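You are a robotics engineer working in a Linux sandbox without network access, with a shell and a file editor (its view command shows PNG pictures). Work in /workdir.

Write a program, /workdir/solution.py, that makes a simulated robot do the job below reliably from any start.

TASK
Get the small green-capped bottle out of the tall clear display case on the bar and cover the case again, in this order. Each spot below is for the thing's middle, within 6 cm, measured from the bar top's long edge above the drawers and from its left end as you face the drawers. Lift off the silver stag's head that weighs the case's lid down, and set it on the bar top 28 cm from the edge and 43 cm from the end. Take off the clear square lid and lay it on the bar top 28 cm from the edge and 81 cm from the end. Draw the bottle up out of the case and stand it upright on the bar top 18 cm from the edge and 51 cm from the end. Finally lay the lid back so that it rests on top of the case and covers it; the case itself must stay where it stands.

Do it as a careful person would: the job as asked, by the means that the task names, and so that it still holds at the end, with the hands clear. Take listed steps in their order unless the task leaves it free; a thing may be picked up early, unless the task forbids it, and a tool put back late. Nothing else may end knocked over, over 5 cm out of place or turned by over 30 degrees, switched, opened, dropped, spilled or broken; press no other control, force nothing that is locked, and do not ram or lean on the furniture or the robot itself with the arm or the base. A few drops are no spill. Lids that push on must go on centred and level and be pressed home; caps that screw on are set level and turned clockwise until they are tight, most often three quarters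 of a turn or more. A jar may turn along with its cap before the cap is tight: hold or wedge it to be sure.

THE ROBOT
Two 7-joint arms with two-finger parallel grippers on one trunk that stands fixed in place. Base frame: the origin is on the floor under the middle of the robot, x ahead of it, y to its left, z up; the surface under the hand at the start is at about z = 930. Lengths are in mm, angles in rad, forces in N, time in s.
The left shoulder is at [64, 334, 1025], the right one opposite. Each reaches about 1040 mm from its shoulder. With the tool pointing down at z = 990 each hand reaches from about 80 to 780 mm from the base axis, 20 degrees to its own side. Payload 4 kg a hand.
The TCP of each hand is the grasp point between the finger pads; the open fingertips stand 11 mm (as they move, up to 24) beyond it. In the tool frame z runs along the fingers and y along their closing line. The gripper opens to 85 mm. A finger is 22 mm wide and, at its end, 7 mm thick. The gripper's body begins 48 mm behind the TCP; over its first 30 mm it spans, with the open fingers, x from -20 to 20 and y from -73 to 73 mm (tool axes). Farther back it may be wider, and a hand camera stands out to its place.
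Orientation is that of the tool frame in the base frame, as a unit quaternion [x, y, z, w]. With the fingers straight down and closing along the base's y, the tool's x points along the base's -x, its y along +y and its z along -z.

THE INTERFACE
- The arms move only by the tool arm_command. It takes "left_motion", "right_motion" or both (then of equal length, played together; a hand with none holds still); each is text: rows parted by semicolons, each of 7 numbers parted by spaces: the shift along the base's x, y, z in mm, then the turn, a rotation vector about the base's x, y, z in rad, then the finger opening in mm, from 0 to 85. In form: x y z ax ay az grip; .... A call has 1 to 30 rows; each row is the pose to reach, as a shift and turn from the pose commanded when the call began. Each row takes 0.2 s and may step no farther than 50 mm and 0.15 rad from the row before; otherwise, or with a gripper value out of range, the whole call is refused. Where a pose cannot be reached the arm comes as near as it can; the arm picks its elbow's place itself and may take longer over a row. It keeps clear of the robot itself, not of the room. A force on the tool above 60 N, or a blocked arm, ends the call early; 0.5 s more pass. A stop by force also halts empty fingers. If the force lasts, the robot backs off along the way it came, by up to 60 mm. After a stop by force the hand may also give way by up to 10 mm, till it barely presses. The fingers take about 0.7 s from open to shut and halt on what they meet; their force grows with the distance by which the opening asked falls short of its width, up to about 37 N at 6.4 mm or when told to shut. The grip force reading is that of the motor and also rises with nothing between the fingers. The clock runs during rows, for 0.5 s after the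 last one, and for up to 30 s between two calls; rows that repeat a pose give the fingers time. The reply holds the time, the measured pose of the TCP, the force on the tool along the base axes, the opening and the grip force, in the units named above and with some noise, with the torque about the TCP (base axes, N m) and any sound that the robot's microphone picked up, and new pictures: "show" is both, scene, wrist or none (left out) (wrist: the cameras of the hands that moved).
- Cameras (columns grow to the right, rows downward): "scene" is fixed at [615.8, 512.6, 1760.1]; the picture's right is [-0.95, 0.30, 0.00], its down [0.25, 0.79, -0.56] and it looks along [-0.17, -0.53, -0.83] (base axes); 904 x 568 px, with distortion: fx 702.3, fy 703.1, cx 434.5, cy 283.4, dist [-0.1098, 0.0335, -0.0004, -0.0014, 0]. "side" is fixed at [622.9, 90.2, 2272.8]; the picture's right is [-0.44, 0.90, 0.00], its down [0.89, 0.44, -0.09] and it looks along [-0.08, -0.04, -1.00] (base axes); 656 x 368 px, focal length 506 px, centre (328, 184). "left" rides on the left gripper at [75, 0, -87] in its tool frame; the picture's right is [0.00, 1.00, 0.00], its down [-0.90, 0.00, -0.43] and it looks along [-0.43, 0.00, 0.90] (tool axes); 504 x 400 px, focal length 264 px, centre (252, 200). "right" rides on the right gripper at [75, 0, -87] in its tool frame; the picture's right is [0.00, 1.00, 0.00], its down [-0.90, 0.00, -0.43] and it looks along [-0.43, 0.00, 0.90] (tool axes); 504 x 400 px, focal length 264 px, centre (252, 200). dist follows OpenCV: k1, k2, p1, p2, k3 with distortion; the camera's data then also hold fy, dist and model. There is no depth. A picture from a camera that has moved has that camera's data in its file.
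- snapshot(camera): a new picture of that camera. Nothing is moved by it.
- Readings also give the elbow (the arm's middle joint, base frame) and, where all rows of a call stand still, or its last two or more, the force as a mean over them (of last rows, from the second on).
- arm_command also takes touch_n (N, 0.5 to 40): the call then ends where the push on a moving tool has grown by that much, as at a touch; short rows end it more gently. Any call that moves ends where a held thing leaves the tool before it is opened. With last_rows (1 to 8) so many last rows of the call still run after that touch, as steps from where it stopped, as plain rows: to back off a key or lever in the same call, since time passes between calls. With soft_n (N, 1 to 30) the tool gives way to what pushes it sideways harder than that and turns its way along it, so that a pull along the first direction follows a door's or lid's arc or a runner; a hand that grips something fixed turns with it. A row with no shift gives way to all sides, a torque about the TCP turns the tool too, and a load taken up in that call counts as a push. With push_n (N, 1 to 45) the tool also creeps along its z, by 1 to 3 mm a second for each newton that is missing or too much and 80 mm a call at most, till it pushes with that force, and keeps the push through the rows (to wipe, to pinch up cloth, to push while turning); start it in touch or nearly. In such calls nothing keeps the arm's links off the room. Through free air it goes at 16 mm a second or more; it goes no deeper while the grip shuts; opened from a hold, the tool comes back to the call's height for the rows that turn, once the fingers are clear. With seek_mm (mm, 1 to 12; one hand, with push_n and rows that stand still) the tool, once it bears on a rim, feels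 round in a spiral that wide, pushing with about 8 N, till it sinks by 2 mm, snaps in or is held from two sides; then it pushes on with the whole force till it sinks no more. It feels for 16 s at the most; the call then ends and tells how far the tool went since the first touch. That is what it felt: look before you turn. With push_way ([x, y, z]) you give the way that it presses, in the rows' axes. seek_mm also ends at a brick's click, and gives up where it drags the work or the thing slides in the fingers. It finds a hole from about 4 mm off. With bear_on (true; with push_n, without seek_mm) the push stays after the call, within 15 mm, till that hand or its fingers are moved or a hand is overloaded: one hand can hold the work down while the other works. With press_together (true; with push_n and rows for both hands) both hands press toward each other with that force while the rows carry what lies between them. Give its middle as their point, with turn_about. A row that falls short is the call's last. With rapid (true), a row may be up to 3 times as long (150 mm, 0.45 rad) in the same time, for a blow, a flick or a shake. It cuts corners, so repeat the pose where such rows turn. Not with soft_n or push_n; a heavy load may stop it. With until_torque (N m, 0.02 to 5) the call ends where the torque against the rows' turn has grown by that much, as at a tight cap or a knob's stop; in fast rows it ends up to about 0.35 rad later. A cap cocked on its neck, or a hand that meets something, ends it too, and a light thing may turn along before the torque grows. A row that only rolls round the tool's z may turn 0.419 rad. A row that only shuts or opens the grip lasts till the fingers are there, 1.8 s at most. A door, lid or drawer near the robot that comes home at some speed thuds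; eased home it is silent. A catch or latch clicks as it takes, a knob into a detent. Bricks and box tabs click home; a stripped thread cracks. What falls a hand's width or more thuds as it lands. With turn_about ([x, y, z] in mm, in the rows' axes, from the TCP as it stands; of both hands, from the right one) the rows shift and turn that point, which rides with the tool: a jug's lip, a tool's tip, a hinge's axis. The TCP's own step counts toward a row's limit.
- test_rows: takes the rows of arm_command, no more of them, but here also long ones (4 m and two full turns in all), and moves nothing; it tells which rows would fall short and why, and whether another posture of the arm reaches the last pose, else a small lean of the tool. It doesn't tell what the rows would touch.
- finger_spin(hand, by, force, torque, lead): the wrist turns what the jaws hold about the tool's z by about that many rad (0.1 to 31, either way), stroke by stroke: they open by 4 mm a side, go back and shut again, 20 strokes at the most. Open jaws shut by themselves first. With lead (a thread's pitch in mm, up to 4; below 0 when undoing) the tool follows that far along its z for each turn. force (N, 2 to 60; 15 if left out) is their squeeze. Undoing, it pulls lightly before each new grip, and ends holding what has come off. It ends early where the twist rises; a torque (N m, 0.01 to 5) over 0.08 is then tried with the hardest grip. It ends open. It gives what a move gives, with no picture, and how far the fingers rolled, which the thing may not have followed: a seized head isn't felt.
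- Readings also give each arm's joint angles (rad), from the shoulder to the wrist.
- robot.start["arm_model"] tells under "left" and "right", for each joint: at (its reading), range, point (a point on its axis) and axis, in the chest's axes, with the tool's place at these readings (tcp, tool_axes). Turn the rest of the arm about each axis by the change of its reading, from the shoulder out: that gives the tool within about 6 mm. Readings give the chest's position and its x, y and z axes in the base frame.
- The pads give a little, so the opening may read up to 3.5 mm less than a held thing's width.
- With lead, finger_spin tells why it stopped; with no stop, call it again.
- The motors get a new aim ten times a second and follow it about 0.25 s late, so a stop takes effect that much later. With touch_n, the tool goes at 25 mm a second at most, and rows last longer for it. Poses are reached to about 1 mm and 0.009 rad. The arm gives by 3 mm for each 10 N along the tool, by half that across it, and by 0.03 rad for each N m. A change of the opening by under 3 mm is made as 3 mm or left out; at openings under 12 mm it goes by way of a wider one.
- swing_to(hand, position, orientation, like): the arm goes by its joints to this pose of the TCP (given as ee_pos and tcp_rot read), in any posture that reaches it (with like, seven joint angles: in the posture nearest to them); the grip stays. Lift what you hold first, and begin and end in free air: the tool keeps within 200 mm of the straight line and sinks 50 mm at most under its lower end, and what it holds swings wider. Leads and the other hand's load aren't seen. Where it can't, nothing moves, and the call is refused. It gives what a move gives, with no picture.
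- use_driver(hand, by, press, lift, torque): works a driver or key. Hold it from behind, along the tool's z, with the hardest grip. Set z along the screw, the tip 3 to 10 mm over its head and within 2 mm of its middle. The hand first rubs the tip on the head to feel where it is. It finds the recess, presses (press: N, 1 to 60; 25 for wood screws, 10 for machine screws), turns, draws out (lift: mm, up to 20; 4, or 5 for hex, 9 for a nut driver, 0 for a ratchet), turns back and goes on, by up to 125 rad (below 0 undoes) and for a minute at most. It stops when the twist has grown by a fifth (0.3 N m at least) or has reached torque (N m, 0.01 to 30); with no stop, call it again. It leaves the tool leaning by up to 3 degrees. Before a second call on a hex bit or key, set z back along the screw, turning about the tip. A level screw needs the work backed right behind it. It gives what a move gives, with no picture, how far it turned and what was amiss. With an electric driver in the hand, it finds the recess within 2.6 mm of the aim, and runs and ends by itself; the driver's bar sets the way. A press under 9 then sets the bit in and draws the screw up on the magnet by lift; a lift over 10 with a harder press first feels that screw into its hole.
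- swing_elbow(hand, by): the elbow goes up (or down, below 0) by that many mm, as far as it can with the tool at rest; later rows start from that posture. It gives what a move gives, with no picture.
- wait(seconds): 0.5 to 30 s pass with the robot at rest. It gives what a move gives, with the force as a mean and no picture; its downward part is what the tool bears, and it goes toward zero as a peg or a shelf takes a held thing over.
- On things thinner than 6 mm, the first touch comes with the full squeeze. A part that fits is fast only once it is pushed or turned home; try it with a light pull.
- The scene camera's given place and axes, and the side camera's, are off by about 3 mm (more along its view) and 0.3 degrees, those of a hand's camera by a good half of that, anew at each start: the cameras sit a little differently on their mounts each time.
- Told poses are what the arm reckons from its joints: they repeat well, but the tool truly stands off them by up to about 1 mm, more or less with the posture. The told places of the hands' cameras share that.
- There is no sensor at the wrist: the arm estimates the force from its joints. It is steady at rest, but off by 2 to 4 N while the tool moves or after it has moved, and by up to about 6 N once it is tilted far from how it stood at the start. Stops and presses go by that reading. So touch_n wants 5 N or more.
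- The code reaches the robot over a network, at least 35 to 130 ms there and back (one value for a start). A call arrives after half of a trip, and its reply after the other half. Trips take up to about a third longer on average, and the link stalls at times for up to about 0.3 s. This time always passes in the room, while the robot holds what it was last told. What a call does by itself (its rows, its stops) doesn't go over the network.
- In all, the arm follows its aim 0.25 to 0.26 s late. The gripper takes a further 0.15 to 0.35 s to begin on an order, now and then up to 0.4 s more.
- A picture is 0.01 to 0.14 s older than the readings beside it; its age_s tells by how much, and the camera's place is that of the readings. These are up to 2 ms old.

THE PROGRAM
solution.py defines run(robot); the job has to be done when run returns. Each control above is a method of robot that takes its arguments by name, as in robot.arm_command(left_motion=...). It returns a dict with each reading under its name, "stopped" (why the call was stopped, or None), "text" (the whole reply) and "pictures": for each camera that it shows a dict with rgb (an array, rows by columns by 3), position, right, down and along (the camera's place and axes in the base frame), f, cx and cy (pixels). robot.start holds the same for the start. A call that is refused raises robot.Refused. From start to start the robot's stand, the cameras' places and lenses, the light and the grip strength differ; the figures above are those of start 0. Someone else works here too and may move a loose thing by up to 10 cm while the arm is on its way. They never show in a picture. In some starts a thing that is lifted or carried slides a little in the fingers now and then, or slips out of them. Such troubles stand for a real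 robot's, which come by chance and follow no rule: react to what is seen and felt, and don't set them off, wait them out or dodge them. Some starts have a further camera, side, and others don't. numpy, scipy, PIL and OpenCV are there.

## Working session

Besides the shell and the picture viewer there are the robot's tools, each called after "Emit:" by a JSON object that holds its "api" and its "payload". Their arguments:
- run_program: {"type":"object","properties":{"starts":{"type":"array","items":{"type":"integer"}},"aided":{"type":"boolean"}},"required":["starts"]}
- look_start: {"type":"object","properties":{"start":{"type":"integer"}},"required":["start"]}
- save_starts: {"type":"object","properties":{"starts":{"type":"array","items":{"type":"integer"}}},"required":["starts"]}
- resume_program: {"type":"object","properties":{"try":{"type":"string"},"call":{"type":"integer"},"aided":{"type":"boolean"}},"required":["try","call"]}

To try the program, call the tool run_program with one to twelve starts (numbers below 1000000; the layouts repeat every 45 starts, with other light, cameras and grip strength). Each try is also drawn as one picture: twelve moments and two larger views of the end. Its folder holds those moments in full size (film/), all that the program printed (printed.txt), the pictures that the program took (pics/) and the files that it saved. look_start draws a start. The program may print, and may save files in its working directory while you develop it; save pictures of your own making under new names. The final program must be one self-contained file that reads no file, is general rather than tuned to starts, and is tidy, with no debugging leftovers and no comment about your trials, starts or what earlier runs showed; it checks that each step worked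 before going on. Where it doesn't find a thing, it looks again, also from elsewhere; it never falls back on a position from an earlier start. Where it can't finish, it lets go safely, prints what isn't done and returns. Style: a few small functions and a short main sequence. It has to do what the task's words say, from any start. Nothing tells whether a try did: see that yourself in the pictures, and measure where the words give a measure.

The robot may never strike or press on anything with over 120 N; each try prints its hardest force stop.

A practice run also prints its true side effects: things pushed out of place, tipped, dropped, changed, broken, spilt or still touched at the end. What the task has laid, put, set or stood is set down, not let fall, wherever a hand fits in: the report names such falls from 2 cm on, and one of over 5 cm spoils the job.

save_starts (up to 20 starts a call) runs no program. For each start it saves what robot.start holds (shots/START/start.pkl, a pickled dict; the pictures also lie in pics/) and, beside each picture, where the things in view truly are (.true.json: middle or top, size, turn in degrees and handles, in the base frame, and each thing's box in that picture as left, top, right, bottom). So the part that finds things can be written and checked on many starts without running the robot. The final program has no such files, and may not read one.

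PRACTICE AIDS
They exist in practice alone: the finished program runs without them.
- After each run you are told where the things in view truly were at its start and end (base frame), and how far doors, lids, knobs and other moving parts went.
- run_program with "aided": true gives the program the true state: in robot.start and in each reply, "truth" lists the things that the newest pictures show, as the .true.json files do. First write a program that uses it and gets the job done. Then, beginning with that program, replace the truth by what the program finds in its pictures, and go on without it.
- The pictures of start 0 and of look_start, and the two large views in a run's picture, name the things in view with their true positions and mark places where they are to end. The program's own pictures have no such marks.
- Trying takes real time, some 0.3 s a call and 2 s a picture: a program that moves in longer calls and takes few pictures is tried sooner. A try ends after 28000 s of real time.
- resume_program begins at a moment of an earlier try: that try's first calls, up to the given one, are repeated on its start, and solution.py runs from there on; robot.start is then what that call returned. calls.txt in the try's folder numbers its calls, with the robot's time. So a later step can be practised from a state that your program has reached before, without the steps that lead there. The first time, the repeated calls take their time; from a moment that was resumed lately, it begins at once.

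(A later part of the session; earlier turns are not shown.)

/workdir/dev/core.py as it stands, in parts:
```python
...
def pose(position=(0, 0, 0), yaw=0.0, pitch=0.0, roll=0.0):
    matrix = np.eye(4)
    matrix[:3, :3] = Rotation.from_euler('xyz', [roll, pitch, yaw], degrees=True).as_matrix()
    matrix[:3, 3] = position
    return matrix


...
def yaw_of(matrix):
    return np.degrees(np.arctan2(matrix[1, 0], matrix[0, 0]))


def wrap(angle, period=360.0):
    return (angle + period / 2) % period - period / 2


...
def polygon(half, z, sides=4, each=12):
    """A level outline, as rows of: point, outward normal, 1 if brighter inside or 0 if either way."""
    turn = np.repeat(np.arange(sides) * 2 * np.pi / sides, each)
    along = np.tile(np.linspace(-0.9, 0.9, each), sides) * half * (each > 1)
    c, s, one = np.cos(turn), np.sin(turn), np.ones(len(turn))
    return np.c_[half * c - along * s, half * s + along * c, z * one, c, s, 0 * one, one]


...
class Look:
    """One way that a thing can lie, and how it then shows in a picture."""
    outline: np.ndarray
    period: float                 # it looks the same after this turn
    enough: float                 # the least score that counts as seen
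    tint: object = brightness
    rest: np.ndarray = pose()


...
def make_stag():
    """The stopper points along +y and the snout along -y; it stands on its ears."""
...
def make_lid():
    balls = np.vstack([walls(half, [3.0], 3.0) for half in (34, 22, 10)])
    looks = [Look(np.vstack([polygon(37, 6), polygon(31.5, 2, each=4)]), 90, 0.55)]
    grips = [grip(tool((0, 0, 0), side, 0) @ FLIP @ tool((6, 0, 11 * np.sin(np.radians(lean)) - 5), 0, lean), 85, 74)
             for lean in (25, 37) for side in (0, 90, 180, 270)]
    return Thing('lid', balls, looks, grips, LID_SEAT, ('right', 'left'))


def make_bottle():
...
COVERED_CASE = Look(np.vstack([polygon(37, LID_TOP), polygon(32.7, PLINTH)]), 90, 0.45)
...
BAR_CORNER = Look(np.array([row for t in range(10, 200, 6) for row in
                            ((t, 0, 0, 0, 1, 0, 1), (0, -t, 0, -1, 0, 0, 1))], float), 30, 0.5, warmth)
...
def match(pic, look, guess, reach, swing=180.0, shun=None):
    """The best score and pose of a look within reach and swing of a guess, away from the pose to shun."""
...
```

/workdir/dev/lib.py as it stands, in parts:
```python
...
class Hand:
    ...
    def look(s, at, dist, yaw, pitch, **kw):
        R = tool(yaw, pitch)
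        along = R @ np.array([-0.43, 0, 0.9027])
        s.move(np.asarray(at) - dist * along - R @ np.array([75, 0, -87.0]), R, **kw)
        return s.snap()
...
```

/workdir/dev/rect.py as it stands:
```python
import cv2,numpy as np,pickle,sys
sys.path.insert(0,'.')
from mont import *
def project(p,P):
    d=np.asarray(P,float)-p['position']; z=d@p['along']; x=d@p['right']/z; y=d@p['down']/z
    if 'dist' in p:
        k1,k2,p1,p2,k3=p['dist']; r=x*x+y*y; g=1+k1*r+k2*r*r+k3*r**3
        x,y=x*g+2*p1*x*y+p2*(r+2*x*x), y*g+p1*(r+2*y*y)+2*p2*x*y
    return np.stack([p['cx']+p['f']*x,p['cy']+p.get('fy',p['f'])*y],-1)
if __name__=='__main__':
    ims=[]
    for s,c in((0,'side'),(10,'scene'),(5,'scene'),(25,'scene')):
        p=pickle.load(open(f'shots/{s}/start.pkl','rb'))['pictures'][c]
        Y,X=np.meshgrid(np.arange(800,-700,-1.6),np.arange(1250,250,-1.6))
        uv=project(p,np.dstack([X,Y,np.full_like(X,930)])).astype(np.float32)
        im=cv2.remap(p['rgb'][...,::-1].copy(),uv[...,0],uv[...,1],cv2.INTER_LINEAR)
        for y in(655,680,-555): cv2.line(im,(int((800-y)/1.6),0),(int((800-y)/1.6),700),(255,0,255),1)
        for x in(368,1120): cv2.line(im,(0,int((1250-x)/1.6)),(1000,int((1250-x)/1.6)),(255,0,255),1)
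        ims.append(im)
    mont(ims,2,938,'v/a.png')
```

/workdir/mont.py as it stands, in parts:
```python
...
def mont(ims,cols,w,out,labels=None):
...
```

```bash
cd /workdir && cat dev/lib4.py dev/t9.py; cat mont.py; cat dev/crop.py; cat dev/ov.py
```

```text
import numpy as np, pickle
from scipy.spatial.transform import Rotation as Rot
np.set_printoptions(precision=1, suppress=True, linewidth=200)
LEAN=np.radians(25); q=-np.pi/2
class Trouble(Exception): pass
class Lost(Trouble): pass
def attitude(heading, lean):
    return Rot.from_euler('yz', [-lean, heading]).as_matrix() @ np.diag([1.0, -1.0, -1.0])
def tip(w): return np.sqrt(57.15**2 - (37.6 - (85 - w) / 2)**2) - 31.5
def tcp_for(point, heading, w, lean=LEAN):
    return np.asarray(point, float) - attitude(heading, lean) @ np.array([-11, 0, tip(w)])
def wrap(a,p=np.pi/2): return (a+p/2)%p-p/2
DATA=[]
NAMES=dict(stag='stag head pourer',lid='display case lid',case='clear display case',bottle='green-capped bottle')
class Hand:
    def __init__(s, robot, name):
        s.robot, s.name, s.last, s.grip = robot, name, robot.start, 85.0
        s.heading, s.lean = (-np.pi if name=='left' else np.pi), 0.0
        s.aim, s.R = s.pos, s.rot; s.watch=None; s.prev=None
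    def rd(s, k): return np.array(s.last[s.name + '_' + k])
    @property
    def pos(s): return s.rd('ee_pos')
    @property
    def rot(s): return Rot.from_quat(s.rd('tcp_rot')).as_matrix()
    def text(s, poses):
        return {s.name+'_motion':'; '.join(' '.join('%.4f' % v for v in np.r_[p-s.aim, Rot.from_matrix(R@s.R.T).as_rotvec(), s.grip]) for p,R in poses)}
    def truth(s): return {k:t for k,n in NAMES.items() for t in s.last.get('truth',[]) if t['name']==n}
    def go(s, pos, heading=None, lean=None, grip=None, step=40, hold=0, **kw):
        if grip is not None: s.grip=grip
        a=np.r_[s.aim,s.heading,s.lean]; b=np.r_[pos, s.heading if heading is None else heading, s.lean if lean is None else lean]
        n=int(max(1,np.ceil(np.linalg.norm((b-a)[:3])/step),np.ceil(np.linalg.norm((b-a)[3:])/0.13)))
        way=[a+(b-a)*(i+1)/n for i in range(n)]+[b]*hold
        for i in range(0,len(way),20):
            s.last=s.robot.arm_command(**s.text([(w[:3],attitude(*w[3:])) for w in way[i:i+20]]),**kw)
            w=way[i:i+20][-1]; s.heading,s.lean=w[3:]; s.aim,s.R=w[:3],attitude(*w[3:])
            if s.last['stopped'] or 'out of reach' in s.last['text']: s.aim,s.R=s.pos,s.rot; break
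        st=s.last['stopped'] or ''
        if (st and 'changed by' not in st) or 'heard' in s.last['text'] or 'reach' in s.last['text'] or (not st and np.linalg.norm(s.pos-pos)>3):
            print('go %s t=%.1f pos %s err %.1f f %s w %.1f gf %.1f %s' % (s.name[0], s.last['time'], s.pos, np.linalg.norm(s.pos-pos), s.rd('ft_force'), s.rd('grip_width'), s.rd('grip_force'), st[:70]), *[l[:150] for l in s.last['text'].split('\n') if 'heard' in l or 'reach' in l])
        if s.watch and s.watch in s.truth():
            t=s.truth()[s.watch]; now=np.r_[np.array(t['centre'])-s.pos,t['tilt'],s.rd('grip_width'),s.rd('grip_force')/5]
            if s.prev is None or np.abs(now-s.prev).max()>1.6:
                print('  %s t=%.1f at %s rel %s yaw %s tilt %s w %.1f gf %.1f'%(s.watch,s.last['time'],s.pos,now[:3],t['yaw'],t['tilt'],now[4],now[5]*5)); s.prev=now
        if 'left the tool' in st: s.watch=None; s.robot.wait(seconds=2); s.see('LOST',say=True); s.see('LOST','scene',say=True); raise Lost('lost')
        if not st and np.linalg.norm(s.pos-pos)>6 and 'touch_n' not in kw: raise Trouble('short')
    def by(s,d,**kw): s.go(s.aim+d,**kw)
    def fingers(s,g): s.go(s.aim,grip=g,hold=2)
    def hold(s,what): s.watch,s.prev=what,None
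    def see(s,label,cam=None,say=False):
        r=s.robot.snapshot(camera=cam or s.name)
        T={t['name']:t for t in r['truth'] if 'centre' in t}
        DATA.append(dict(label=label,pic=r['pictures'][cam or s.name],truth=T,pos=s.pos,rot=s.rot,w=s.rd('grip_width'),hand=s.name))
        if say: print('  --',label,'; '.join('%s %s y%s t%s'%(k,np.array(T[n]['centre']),T[n]['yaw'],T[n]['tilt']) for k,n in NAMES.items() if n in T))
        return {k:(np.array(T[n]['centre']),np.radians(T[n]['yaw'])) for k,n in NAMES.items() if n in T}
def carry(H,to,n,**kw):
    a=H.aim
    for i in range(1,n+1): H.go(a+(np.asarray(to)-a)*i/n,step=25,**kw)
def stag(L,c):
    L.go(c+[0,45,85],q,LEAN,28); T=L.see('stag far')
    s,yaw=T['stag']; ln=np.radians(62)
    g=tcp_for([s[0]-1.5,s[1]+19,1074],q,16,ln)
    L.go(g+[0,30,18],q,ln); L.see('stag near')
    L.go(g,step=6); L.by([0,0,-7],step=0.8,touch_n=6); L.by([0,0,1.5])
    L.hold('stag'); L.fingers(0); L.see('stag held'); g=L.aim
    L.by([0,0,15],step=8)
    carry(L,g+[0,190,15],3); carry(L,g+[0,190,-133],2); L.see('stag held')
    L.by([0,0,-18],step=1.5,touch_n=7); L.hold(None); L.fingers(28)
    L.by([0,35,22],step=15); L.see('stag down')
    L.go(g+[0,215,-40],q,LEAN); L.see('stag down')
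    L.by([-20,0,70])
def lid_off(R,c):
    R.go(c+[-31,0,70],0.0,LEAN,85); T=R.see('lid on case')
    l,yaw=T['lid']; g=tcp_for([l[0]-4,l[1],1062],0,74)
    R.go(g+[0,0,20]); R.go(g,step=8); R.fingers(77); R.hold('lid'); R.fingers(60); R.see('lid held')
    R.by([0,0,20],step=4)
    carry(R,g+[0,-195,20],3); carry(R,g+[0,-195,-124],2)
    R.by([0,0,-18],step=1.5,touch_n=7); R.hold(None); R.fingers(85)
    R.by([-30,0,60],step=20); R.see('lid on bar')
def bottle(L,c):
    L.go(c+[-31,0,70],0.0,LEAN,grip=32); T=L.see('bottle in case')
    b=T['bottle'][0]; g=tcp_for([b[0]-4,b[1],1040],0,20)
    L.go(g+[0,0,40]); L.see('bottle in case')
    L.go(g,step=5,touch_n=8)
    L.fingers(24); L.hold('bottle'); L.fingers(0)
    L.by([0,0,20],step=5)
    L.go(g+[0,0,125],step=15); L.see('bottle held')
    d=np.array([-100,105,0])
    carry(L,g+d+[0,0,125],2); carry(L,g+d+[0,0,-17],2); L.see('bottle held')
    L.by([0,0,-20],step=1.5,touch_n=7); L.hold(None); L.fingers(50)
    L.by([-30,0,70],step=15); L.see('bottle on bar')
def lid_on(R,c):
    R.go(c+[-31,-195,20],0.0,LEAN,85); T=R.see('lid on bar')
    l,yaw=T['lid']; R.go(l+[-31,0,60]); T=R.see('lid on bar')
    l,yaw=T['lid']; yaw=wrap(yaw)
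    g=tcp_for([l[0]-4*np.cos(yaw),l[1]-4*np.sin(yaw),934],yaw,85)
    R.go(g+[0,0,15],yaw); R.go(g,step=8); R.by([0,0,-10],step=1,touch_n=6); R.by([0,0,3.5])
    R.fingers(77); R.hold('lid'); R.fingers(60); R.see('lid held'); g=R.aim
    R.go(g+[0,0,155],0.0,step=25); T=R.see('lid held')
    off=T['lid'][0]-R.pos
    carry(R,c-off+[0,0,15],3); T=R.see('lid held')
    off=T['lid'][0]-R.pos; c=np.r_[T['case'][0][:2],1070]
    R.go(c-off+[0,0,6],step=25)
    R.by([0,0,-12],step=1,touch_n=6); R.hold(None)
    R.fingers(85); R.go(c+[-31,0,70],step=15); R.see('lid on case')
def step(f,H,c,n=1):
    for i in range(n):
        try: f(H,c); return True
        except Trouble as e:
            print('TROUBLE',f.__name__,e); H.go(np.r_[H.pos[:2],1150],lean=LEAN,grip=85)
def job(robot):
    L=Hand(robot,'left'); R=Hand(robot,'right')
    c=np.array([t for t in robot.start['truth'] if t['name']==NAMES['case']][0]['centre']); c[2]=1070
    R.go([400,-350,1180],0.0,LEAN); R.see('bar')
    L.go([470,540,1180],0.0,LEAN); L.see('bar')
    L.go([470,200,1180],0.0,LEAN); L.see('bar')
    step(stag,L,c)
    L.go([c[0]-180,c[1]+260,1180],0.0)
    step(lid_off,R,c); R.go([480,-280,1150])
    step(bottle,L,c); L.go(L.pos+[-60,130,70],grip=85)
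    step(lid_on,R,c,3)
    R.go([480,-280,1150])
def run(robot):
    try: job(robot)
    except Trouble as e: print('TROUBLE',e)
    pickle.dump(DATA,open('data.pkl','wb'))
import cv2,numpy as np
def mont(ims,cols,w,out,labels=None):
    tiles=[]
    h=int(ims[0].shape[0]*w/ims[0].shape[1])
    for i,im in enumerate(ims):
        t=cv2.resize(im,(w,h),interpolation=cv2.INTER_AREA if im.shape[1]>w else cv2.INTER_CUBIC)
        if t.ndim==2: t=cv2.cvtColor(t,cv2.COLOR_GRAY2BGR)
        if labels is not None: cv2.putText(t,str(labels[i]),(4,16),0,0.55,(0,255,255),1,cv2.LINE_AA)
        tiles.append(t)
    while len(tiles)%cols: tiles.append(np.zeros_like(tiles[0]))
    cv2.imwrite(out,np.vstack([np.hstack(tiles[i:i+cols]) for i in range(0,len(tiles),cols)]))
import pickle,cv2,sys,numpy as np
sys.path.insert(0,'.'); sys.path.insert(0,'dev')
from mont import *
from rect import project
def crop(e,c,half=65,size=440):
    uv=project(e['pic'],c); M=np.array([[size/2/half,0,size/2-uv[0]*size/2/half],[0,size/2/half,size/2-uv[1]*size/2/half]])
    return cv2.warpAffine(e['pic']['rgb'][...,::-1].copy(),M,(size,size),flags=cv2.INTER_CUBIC),M
if __name__=='__main__':
    D=pickle.load(open('runs/015_start6/data.pkl','rb'))
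    mont([crop(e,[601,0,1097],80)[0] for e in D],4,440,'v/a.png',[f"{i} {e['label']}" for i,e in enumerate(D)])
import pickle,glob,sys
sys.path.insert(0,'dev'); sys.path.insert(0,'.')
from vision import *
from mont import mont
from crop import crop
def overlay(e,outline,pose,half=60,size=440,lift=15):
    c,s=np.cos(pose[3]),np.sin(pose[3]); P=outline[:,:3]@np.array([[c,s,0],[-s,c,0],[0,0,1]])+pose[:3]
    im,M=crop(e,np.array(pose[:3])+[0,0,lift],half,size); u,v=project(e['pic'],P)
    for a,b,sg in zip(u,v,outline[:,6]): cv2.circle(im,(int(round(a*M[0,0]+M[0,2])),int(round(b*M[0,0]+M[1,2]))),1,(0,0,255) if sg>0 else (255,255,0),-1)
    return im
if __name__=='__main__':
    STAG=silhouette(STAG_RODS); ims=[];lab=[]
    for run in ('017_start18','017_start37','017_start24','017_start12'):
        D=pickle.load(open(f'runs/{run}/data.pkl','rb'))
        for i,z in ((3,1073),(4,1073),(8,930)):
            e=D[i]; t=e['truth']['stag head pourer']; g=np.r_[t['centre'][:2],z,np.radians(t['yaw'])]+[-1,1,0,0]
            p,s=match(e['pic'],bright(e['pic']['rgb']),STAG,g,3,0.05)
            ims.append(overlay(e,STAG,p,75 if i==4 else 60)); lab.append(f"{run} {e['label']} {s:.2f}")
    mont(ims,4,440,'v/a.png',lab)
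```

View /workdir/start0/pics/000_scene.png

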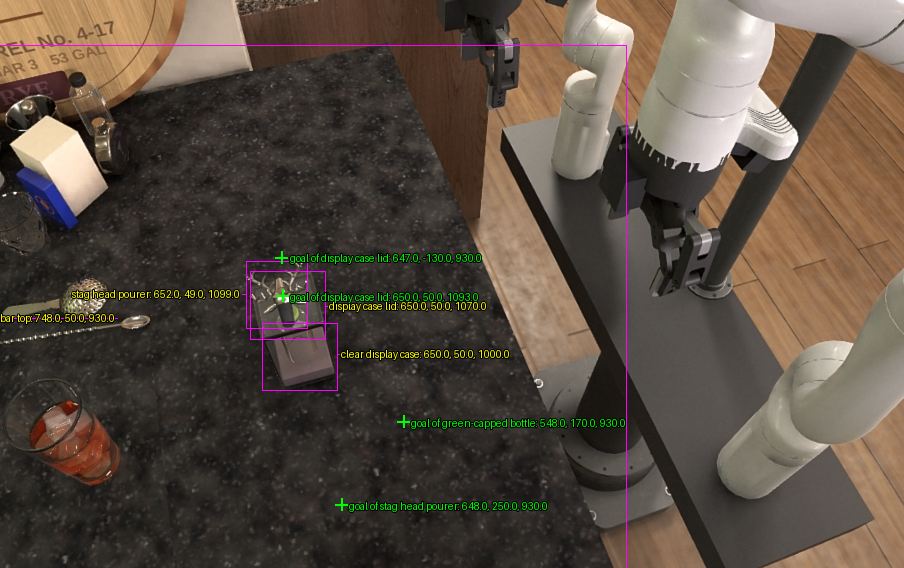

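```bash
cd /workdir && cat dev/vision.py dev/ev1.py; ls runs | tail -12; ls runs/017_start18; cat dev/kin.py; python3 --version
```

```text
import cv2
import numpy as np
from scipy.spatial.transform import Rotation as Rot

TOP = 930.0
UP = np.array([0.0, 0.0, 1.0])


def project(pic, points):
    """Pixel columns and rows of base-frame points."""
    axes = np.float32([pic['right'], pic['down'], pic['along']])
    x, y, z = np.moveaxis((points - np.float32(pic['position'])) @ axes.T, -1, 0)
    x, y = x / z, y / z
    if 'dist' in pic:
        k1, k2, p1, p2, k3 = pic['dist']
        r = x * x + y * y
        gain = 1 + r * (k1 + r * (k2 + r * k3))
        x, y = x * gain + 2 * p1 * x * y + p2 * (r + 2 * x * x), y * gain + 2 * p2 * x * y + p1 * (r + 2 * y * y)
    return np.float32(pic['cx'] + pic['f'] * x), np.float32(pic['cy'] + pic.get('fy', pic['f']) * y)


def polygon(half, z, sides=4, each=12, sign=1):
    """Outline of a level regular polygon: rows of point, outward normal, sign of the contrast."""
    turn = np.repeat(np.arange(sides) * 2 * np.pi / sides, each)
    along = np.tile(np.linspace(-0.9, 0.9, each), sides) * half * np.tan(np.pi / sides) * (each > 1)
    c, s, one = np.cos(turn), np.sin(turn), np.ones(len(turn))
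    return np.c_[half * c - along * s, half * s + along * c, z * one, c, s, 0 * one, sign * one]


def silhouette(rods, rot=Rot.identity()):
    """Outline, from above, of rods given as (end, end, radius, radius, sign)."""
    rows = []
    for a, b, ra, rb, sign in rods:
        a, b = rot.apply([a, b])
        side = np.cross(b - a, UP)
        length = np.linalg.norm(side)
        for t in np.arange(1.5, length, 3.5) / length:
            for n in (side / length, -side / length):
                rows.append(np.r_[a + t * (b - a) + (ra + t * (rb - ra)) * n, n, sign])
    return np.array(rows)


def contrast(pic, image, outline, poses, gap):
    """How well the picture shows the outline at each pose (x, y, z, yaw): 0 not at all, 1 fully."""
    c, s = np.cos(poses[:, 3:]), np.sin(poses[:, 3:])
    values = []
    for side in (-gap, gap):
        x, y, z = np.float32(outline[:, :3] + side * outline[:, 3:6]).T
        points = np.dstack([c * x - s * y + poses[:, :1], s * x + c * y + poses[:, 1:2], z + poses[:, 2:3]])
        values.append(cv2.remap(image, *project(pic, points), cv2.INTER_LINEAR, borderValue=np.nan))
    step = np.nan_to_num(np.tanh(values[0] - values[1]))
    return np.where(outline[:, 6] == 0, 2 * step * step - 0.5, step * outline[:, 6]).mean(1)


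def grid(*axes):
    return np.float32(np.stack(np.meshgrid(*axes), -1).reshape(-1, len(axes)))


def match(pic, image, outline, guess, reach, swing, step=3.0):
    """The best pose within reach (mm) and swing (rad) of the guess, and its score."""
    scale = pic['f'] / (pic['position'][2] - guess[2])
    radius = np.hypot(outline[:, 0], outline[:, 1]).max()
    xy = np.arange(-reach, reach + 0.1, step)
    yaws = np.linspace(-swing, swing, 1 + 2 * int(np.ceil(swing * radius / step / 1.5)))
    poses = np.float32(guess) + grid(xy, xy, [0], yaws)
    near = grid([-1, 0, 1], [-1, 0, 1], [0], [-1 / radius, 0, 1 / radius] if swing else [0])
    for keep in (30, 10, 5, 3, 1, 1, 1, 1):
        gap = max(0.8 * step, 1.2 / scale)
        soft = cv2.GaussianBlur(image, (0, 0), 0.45 * gap * scale)
        scores = np.concatenate([contrast(pic, soft, outline, part, gap) for part in np.array_split(poses, len(poses) // 2000 + 1)])
        best = poses[np.argsort(-scores)[:keep]]
        step *= 0.6
        poses = (best[:, None] + step * near).reshape(-1, 4)
    return best[0].astype(float), float(scores.max())


def bright(rgb):
    return 4 * np.log(np.float32(rgb).mean(2) + 10)


def green(rgb):
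    r, g, b = np.moveaxis(np.log(np.float32(rgb) + 10), -1, 0)
    return 8 * (g - np.maximum(r, b)) + 3 * (g - b)


def mirrored(rods):
    return rods + [((-a[0], *a[1:]), (-b[0], *b[1:]), *rest) for a, b, *rest in rods]


STAG_RODS = [((0, 10, 8.7), (0, 35, 8), 7.8, 6.9, 0), ((0, -10, 10), (0, -29, 10.5), 6.5, 4.3, 1),
             ((0, -9, 10), (0, 9, 9.5), 9.0, 9.0, 1)] + mirrored([
    ((10, 3, 6), (25, 9, 3), 3.0, 2.2, 1),
    ((11.5, 6, 29), (19.5, 12, 35.5), 1.9, 1.8, 1), ((19.5, 12, 35.5), (29, 17, 43), 1.8, 1.6, 1),
    ((11.5, -3, 29), (19.5, -8, 35.5), 1.9, 1.8, 1), ((19.5, -8, 35.5), (29, -12.6, 43), 1.8, 1.6, 1)])
import pickle,glob,sys,time
sys.path.insert(0,'dev')
from vision import *
np.set_printoptions(precision=2,suppress=True,linewidth=200)
def wrap(a,p=np.pi/2): return (a+p/2)%p-p/2
res={}
def add(k,run,pose,score,t,per,dt): res.setdefault(k,[]).append((run,np.r_[pose[:2]-t['centre'][:2],np.degrees(wrap(pose[3]-np.radians(t['yaw']),per)),score,dt]))
LID=polygon(37,6); PL=polygon(32.7,28); CAP=polygon(10.3,0,24,1); STAG=silhouette(STAG_RODS)
print(len(STAG))
for run in sorted(glob.glob('runs/01[17]_*')):
    for e in pickle.load(open(run+'/data.pkl','rb')):
        pic=e['pic']; T=e['truth']; lb=e['label']; B=bright(pic['rgb'])
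        def go(k,n,outl,z,reach,swing,per,img=B):
            if n not in T or T[n]['tilt']>5: return
            g=np.r_[np.array(T[n]['centre'][:2])+np.random.uniform(-1,1,2)*reach/2,z,0]; t0=time.time()
            p,s=match(pic,img,outl,g,reach,swing); add(k,run,p,s,T[n],per,time.time()-t0)
        if lb=='lid on bar': go(lb,'display case lid',LID,930,60,np.pi/4,np.pi/2)
        if lb=='lid on case': go(lb,'display case lid',LID,1067,40,np.pi/4,np.pi/2); go('plinth under lid','clear display case',PL,930,40,np.pi/4,np.pi/2)
        if lb=='bottle in case': go(lb,'green-capped bottle',CAP,1054.5,40,0,1e-9,green(pic['rgb']))
        if lb=='bottle on bar': go(lb,'green-capped bottle',CAP,1026.5,40,0,1e-9,green(pic['rgb']))
        if lb=='stag far': go(lb,'stag head pourer',STAG,1073,30,np.pi,2*np.pi)
        if lb=='stag down': go(lb,'stag head pourer',STAG,930,30,np.pi,2*np.pi)
for k,v in res.items():
    A=np.array([x[1] for x in v]); print(k,len(A),'med',np.median(A,0),'sd',A.std(0),'min',A.min(0),'max',A.max(0))
    for r,a in v:
        if np.abs(a[:3]-np.median(A,0)[:3]).max()>4: print('     ',r,a)
013_start6
014_start6
015_start6
016_start0
017_start0
017_start105
017_start12
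017_start18
017_start24
017_start31
017_start37
017_start43
calls.txt
data.pkl
film
film.png
pics
printed.txt
solution.py
import numpy as np,pickle,sys
from scipy.spatial.transform import Rotation as Rot
from scipy.optimize import least_squares
sys.path.insert(0,'dev')
from lib import tool
st=pickle.load(open('shots/0/start.pkl','rb'))
def fk(h,q):
    m=st['arm_model'][h]; R=np.eye(3); t=np.zeros(3)
    for a,p,ax,qi in zip(m['at'],m['point'],m['axis'],q):
        r=Rot.from_rotvec(np.array(ax)/np.linalg.norm(ax)*(qi-a)).as_matrix(); p=np.array(p)
        t=t+R@(p-r@p); R=R@r
    return R@np.array(m['tcp'])+t+np.array(st['chest position']), R@np.array(m['tool_axes']).T
def ik(h,p,R,q0=None):
    m=st['arm_model'][h]; rg=np.array(m['range']); q0=np.array(m['at']) if q0 is None else q0
    def f(q):
        a,b=fk(h,q); return np.r_[a-p,300*Rot.from_matrix(b@R.T).as_rotvec(),0.3*(q-q0)]
    r=least_squares(f,np.clip(q0,rg[:,0]+1e-3,rg[:,1]-1e-3),bounds=(rg[:,0],rg[:,1]))
    return r.x,np.linalg.norm(r.fun[:6])
if __name__=='__main__':
  np.set_printoptions(precision=2,suppress=True,linewidth=150)
  for h in('left','right'):
    for c in([650,50],[650,0],[600,-50],[550,0],[750,0],[650,-100]):
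        for z in(1060,1120,1190):
            for p in range(0,60,3):
                q,e=ik(h,np.array([*c,z]),tool(0,np.radians(p)))
                if e<0.5 and q[3]>0.3: break
            print(h,c,z,'pitch',p,q)
Python 3.13.15
```

```bash
cd /workdir && sed -i 's/    rest: np.ndarray = pose()/    rest: np.ndarray = None/' dev/core.py && cat > dev/ev2.py <<'EOF'
import pickle,glob,sys,time
sys.path.insert(0,'dev'); sys.path.insert(0,'.')
from core import *
np.set_printoptions(precision=2,suppress=True,linewidth=200)
res={}
stag,lid,bottle=make_stag(),make_lid(),make_bottle()
def go(k,run,pic,look,xy,z,reach,swing=180,yaw=0):
    t0=time.time(); s,p=match(pic,look,pose(np.r_[np.array(xy)+np.random.uniform(-1,1,2)*reach/2,z]),reach,swing)
    res.setdefault(k,[]).append((run,np.r_[p[:2,3]-xy,wrap(yaw_of(p)-yaw,look.period or 1e-9),s,time.time()-t0]))
PLUG=Look(polygon(31.5,2),90,0); FL=Look(polygon(37,6),90,0)
for run in sorted(glob.glob('runs/01[17]_*')):
    D=pickle.load(open(run+'/data.pkl','rb')); c=None
    for e in D:
        if 'clear display case' in e['truth']: c=np.array(e['truth']['clear display case']['centre'][:2]); break
    for i,e in enumerate(D):
        pic=e['pic']; T=e['truth']; lb=e['label']
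        if lb=='bar' and e['pos'][1]>450: go('corner',run,pic,BAR_CORNER,c+[-282,605],930,120)
        if lb=='bar' and 100<e['pos'][1]<300: go('covered',run,pic,COVERED_CASE,c,930,150)
        if 'clear display case' not in T: continue
        cc=np.array(T['clear display case']['centre'][:2]); cy=T['clear display case']['yaw']
        if lb in('lid on case','bottle in case'):
            go('lid? '+lb,run,pic,lid.looks[0],cc,1067,10,yaw=cy); go('plug? '+lb,run,pic,PLUG,cc,1067,2,3,yaw=cy);  go('flange? '+lb,run,pic,FL,cc,1067,2,3,yaw=cy)
for k,v in res.items():
    A=np.array([x[1] for x in v]); print(k,len(A),'med',np.median(A,0),'sd',A.std(0),'min',A.min(0),'max',A.max(0))
    for r,a in v:
        if np.abs(a[:3]-np.median(A,0)[:3]).max()>5: print('     ',r,a)
EOF
python3 dev/ev2.py
cat > /tmp/m.py <<'EOF'
import pickle,sys,glob
sys.path.insert(0,'.'); sys.path.insert(0,'dev')
from mont import *
from crop import crop
ims=[];lab=[]
for run in ('017_start18','017_start24','017_start12'):
    D=pickle.load(open(f'runs/{run}/data.pkl','rb'))
    for l in ('bar','lid on case','bottle in case','lid held'):
        es=[e for e in D if e['label']==l]; e=es[1] if l=='bar' else es[-1] if l!='bottle in case' else es[0]
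        ims.append(e['pic']['rgb'][...,::-1].copy()); lab.append(run+' '+l)
mont(ims,4,480,'v/a.png',lab)
EOF
python3 /tmp/m.py
```

```text
corner 14 med [ 3.29  7.78 -0.03  0.86  0.22] sd [1.3  1.48 0.35 0.06 0.03] min [ 1.23  4.97 -0.97  0.71  0.16] max [ 6.61 10.14  0.37  0.96  0.25]
lid? lid on case 28 med [0.84 0.31 0.12 0.81 0.02] sd [0.93 1.02 2.07 0.1  0.  ] min [-0.85 -1.57 -0.64  0.47  0.02] max [ 3.51  3.3  10.32  0.87  0.04]
      runs/011_start0 [ 0.54  0.83 10.32  0.64  0.02]
plug? lid on case 28 med [0.64 0.04 0.03 0.48 0.01] sd [2.26 1.93 3.98 0.11 0.  ] min [-5.29 -5.27 -2.03  0.24  0.01] max [ 3.75  4.65 18.51  0.72  0.02]
      runs/011_start0 [ 2.93  4.65 18.51  0.24  0.01]
      runs/011_start0 [ 1.81  2.63 10.77  0.36  0.02]
      runs/017_start18 [-5.29 -4.73  0.08  0.48  0.01]
      runs/017_start18 [-4.82 -5.27 -0.29  0.49  0.01]
flange? lid on case 28 med [0.82 0.35 0.13 0.93 0.01] sd [1.09 0.93 2.68 0.14 0.  ] min [-1.83 -1.5  -0.53  0.31  0.01] max [ 3.29  2.33 10.6   0.97  0.02]
      runs/011_start0 [-1.83 -1.36  9.72  0.31  0.01]
      runs/011_start0 [ 0.63  0.92 10.6   0.83  0.01]
lid? bottle in case 22 med [-1.61  2.32  0.18  0.35  0.02] sd [3.48 4.61 0.58 0.05 0.  ] min [-16.12 -15.25  -1.08   0.24   0.02] max [2.57 8.42 1.64 0.41 0.02]
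      runs/017_start105 [-16.12 -15.25  -0.11   0.32   0.02]
      runs/017_start12 [-1.49  8.42 -0.36  0.28  0.02]
plug? bottle in case 22 med [ 0.54  0.97 -0.22  0.51  0.01] sd [2.39 1.28 0.79 0.08 0.  ] min [-3.71 -1.2  -1.45  0.39  0.01] max [5.25 3.63 2.7  0.72 0.02]
flange? bottle in case 22 med [-1.53  2.16  0.65  0.4   0.01] sd [1.12 1.68 2.47 0.06 0.  ] min [-2.95 -1.53 -0.96  0.24  0.01] max [ 1.01  5.18 11.83  0.49  0.02]
      runs/011_start0 [-0.81 -0.89 11.83  0.24  0.01]
covered 8 med [-0.73  2.89 -0.53  0.52  0.53] sd [1.81 5.47 2.35 0.08 0.12] min [-3.58  2.46 -5.37  0.32  0.31] max [ 2.12 19.56  3.72  0.63  0.75]
      runs/017_start12 [-1.33 19.56 -5.37  0.32  0.48]
```

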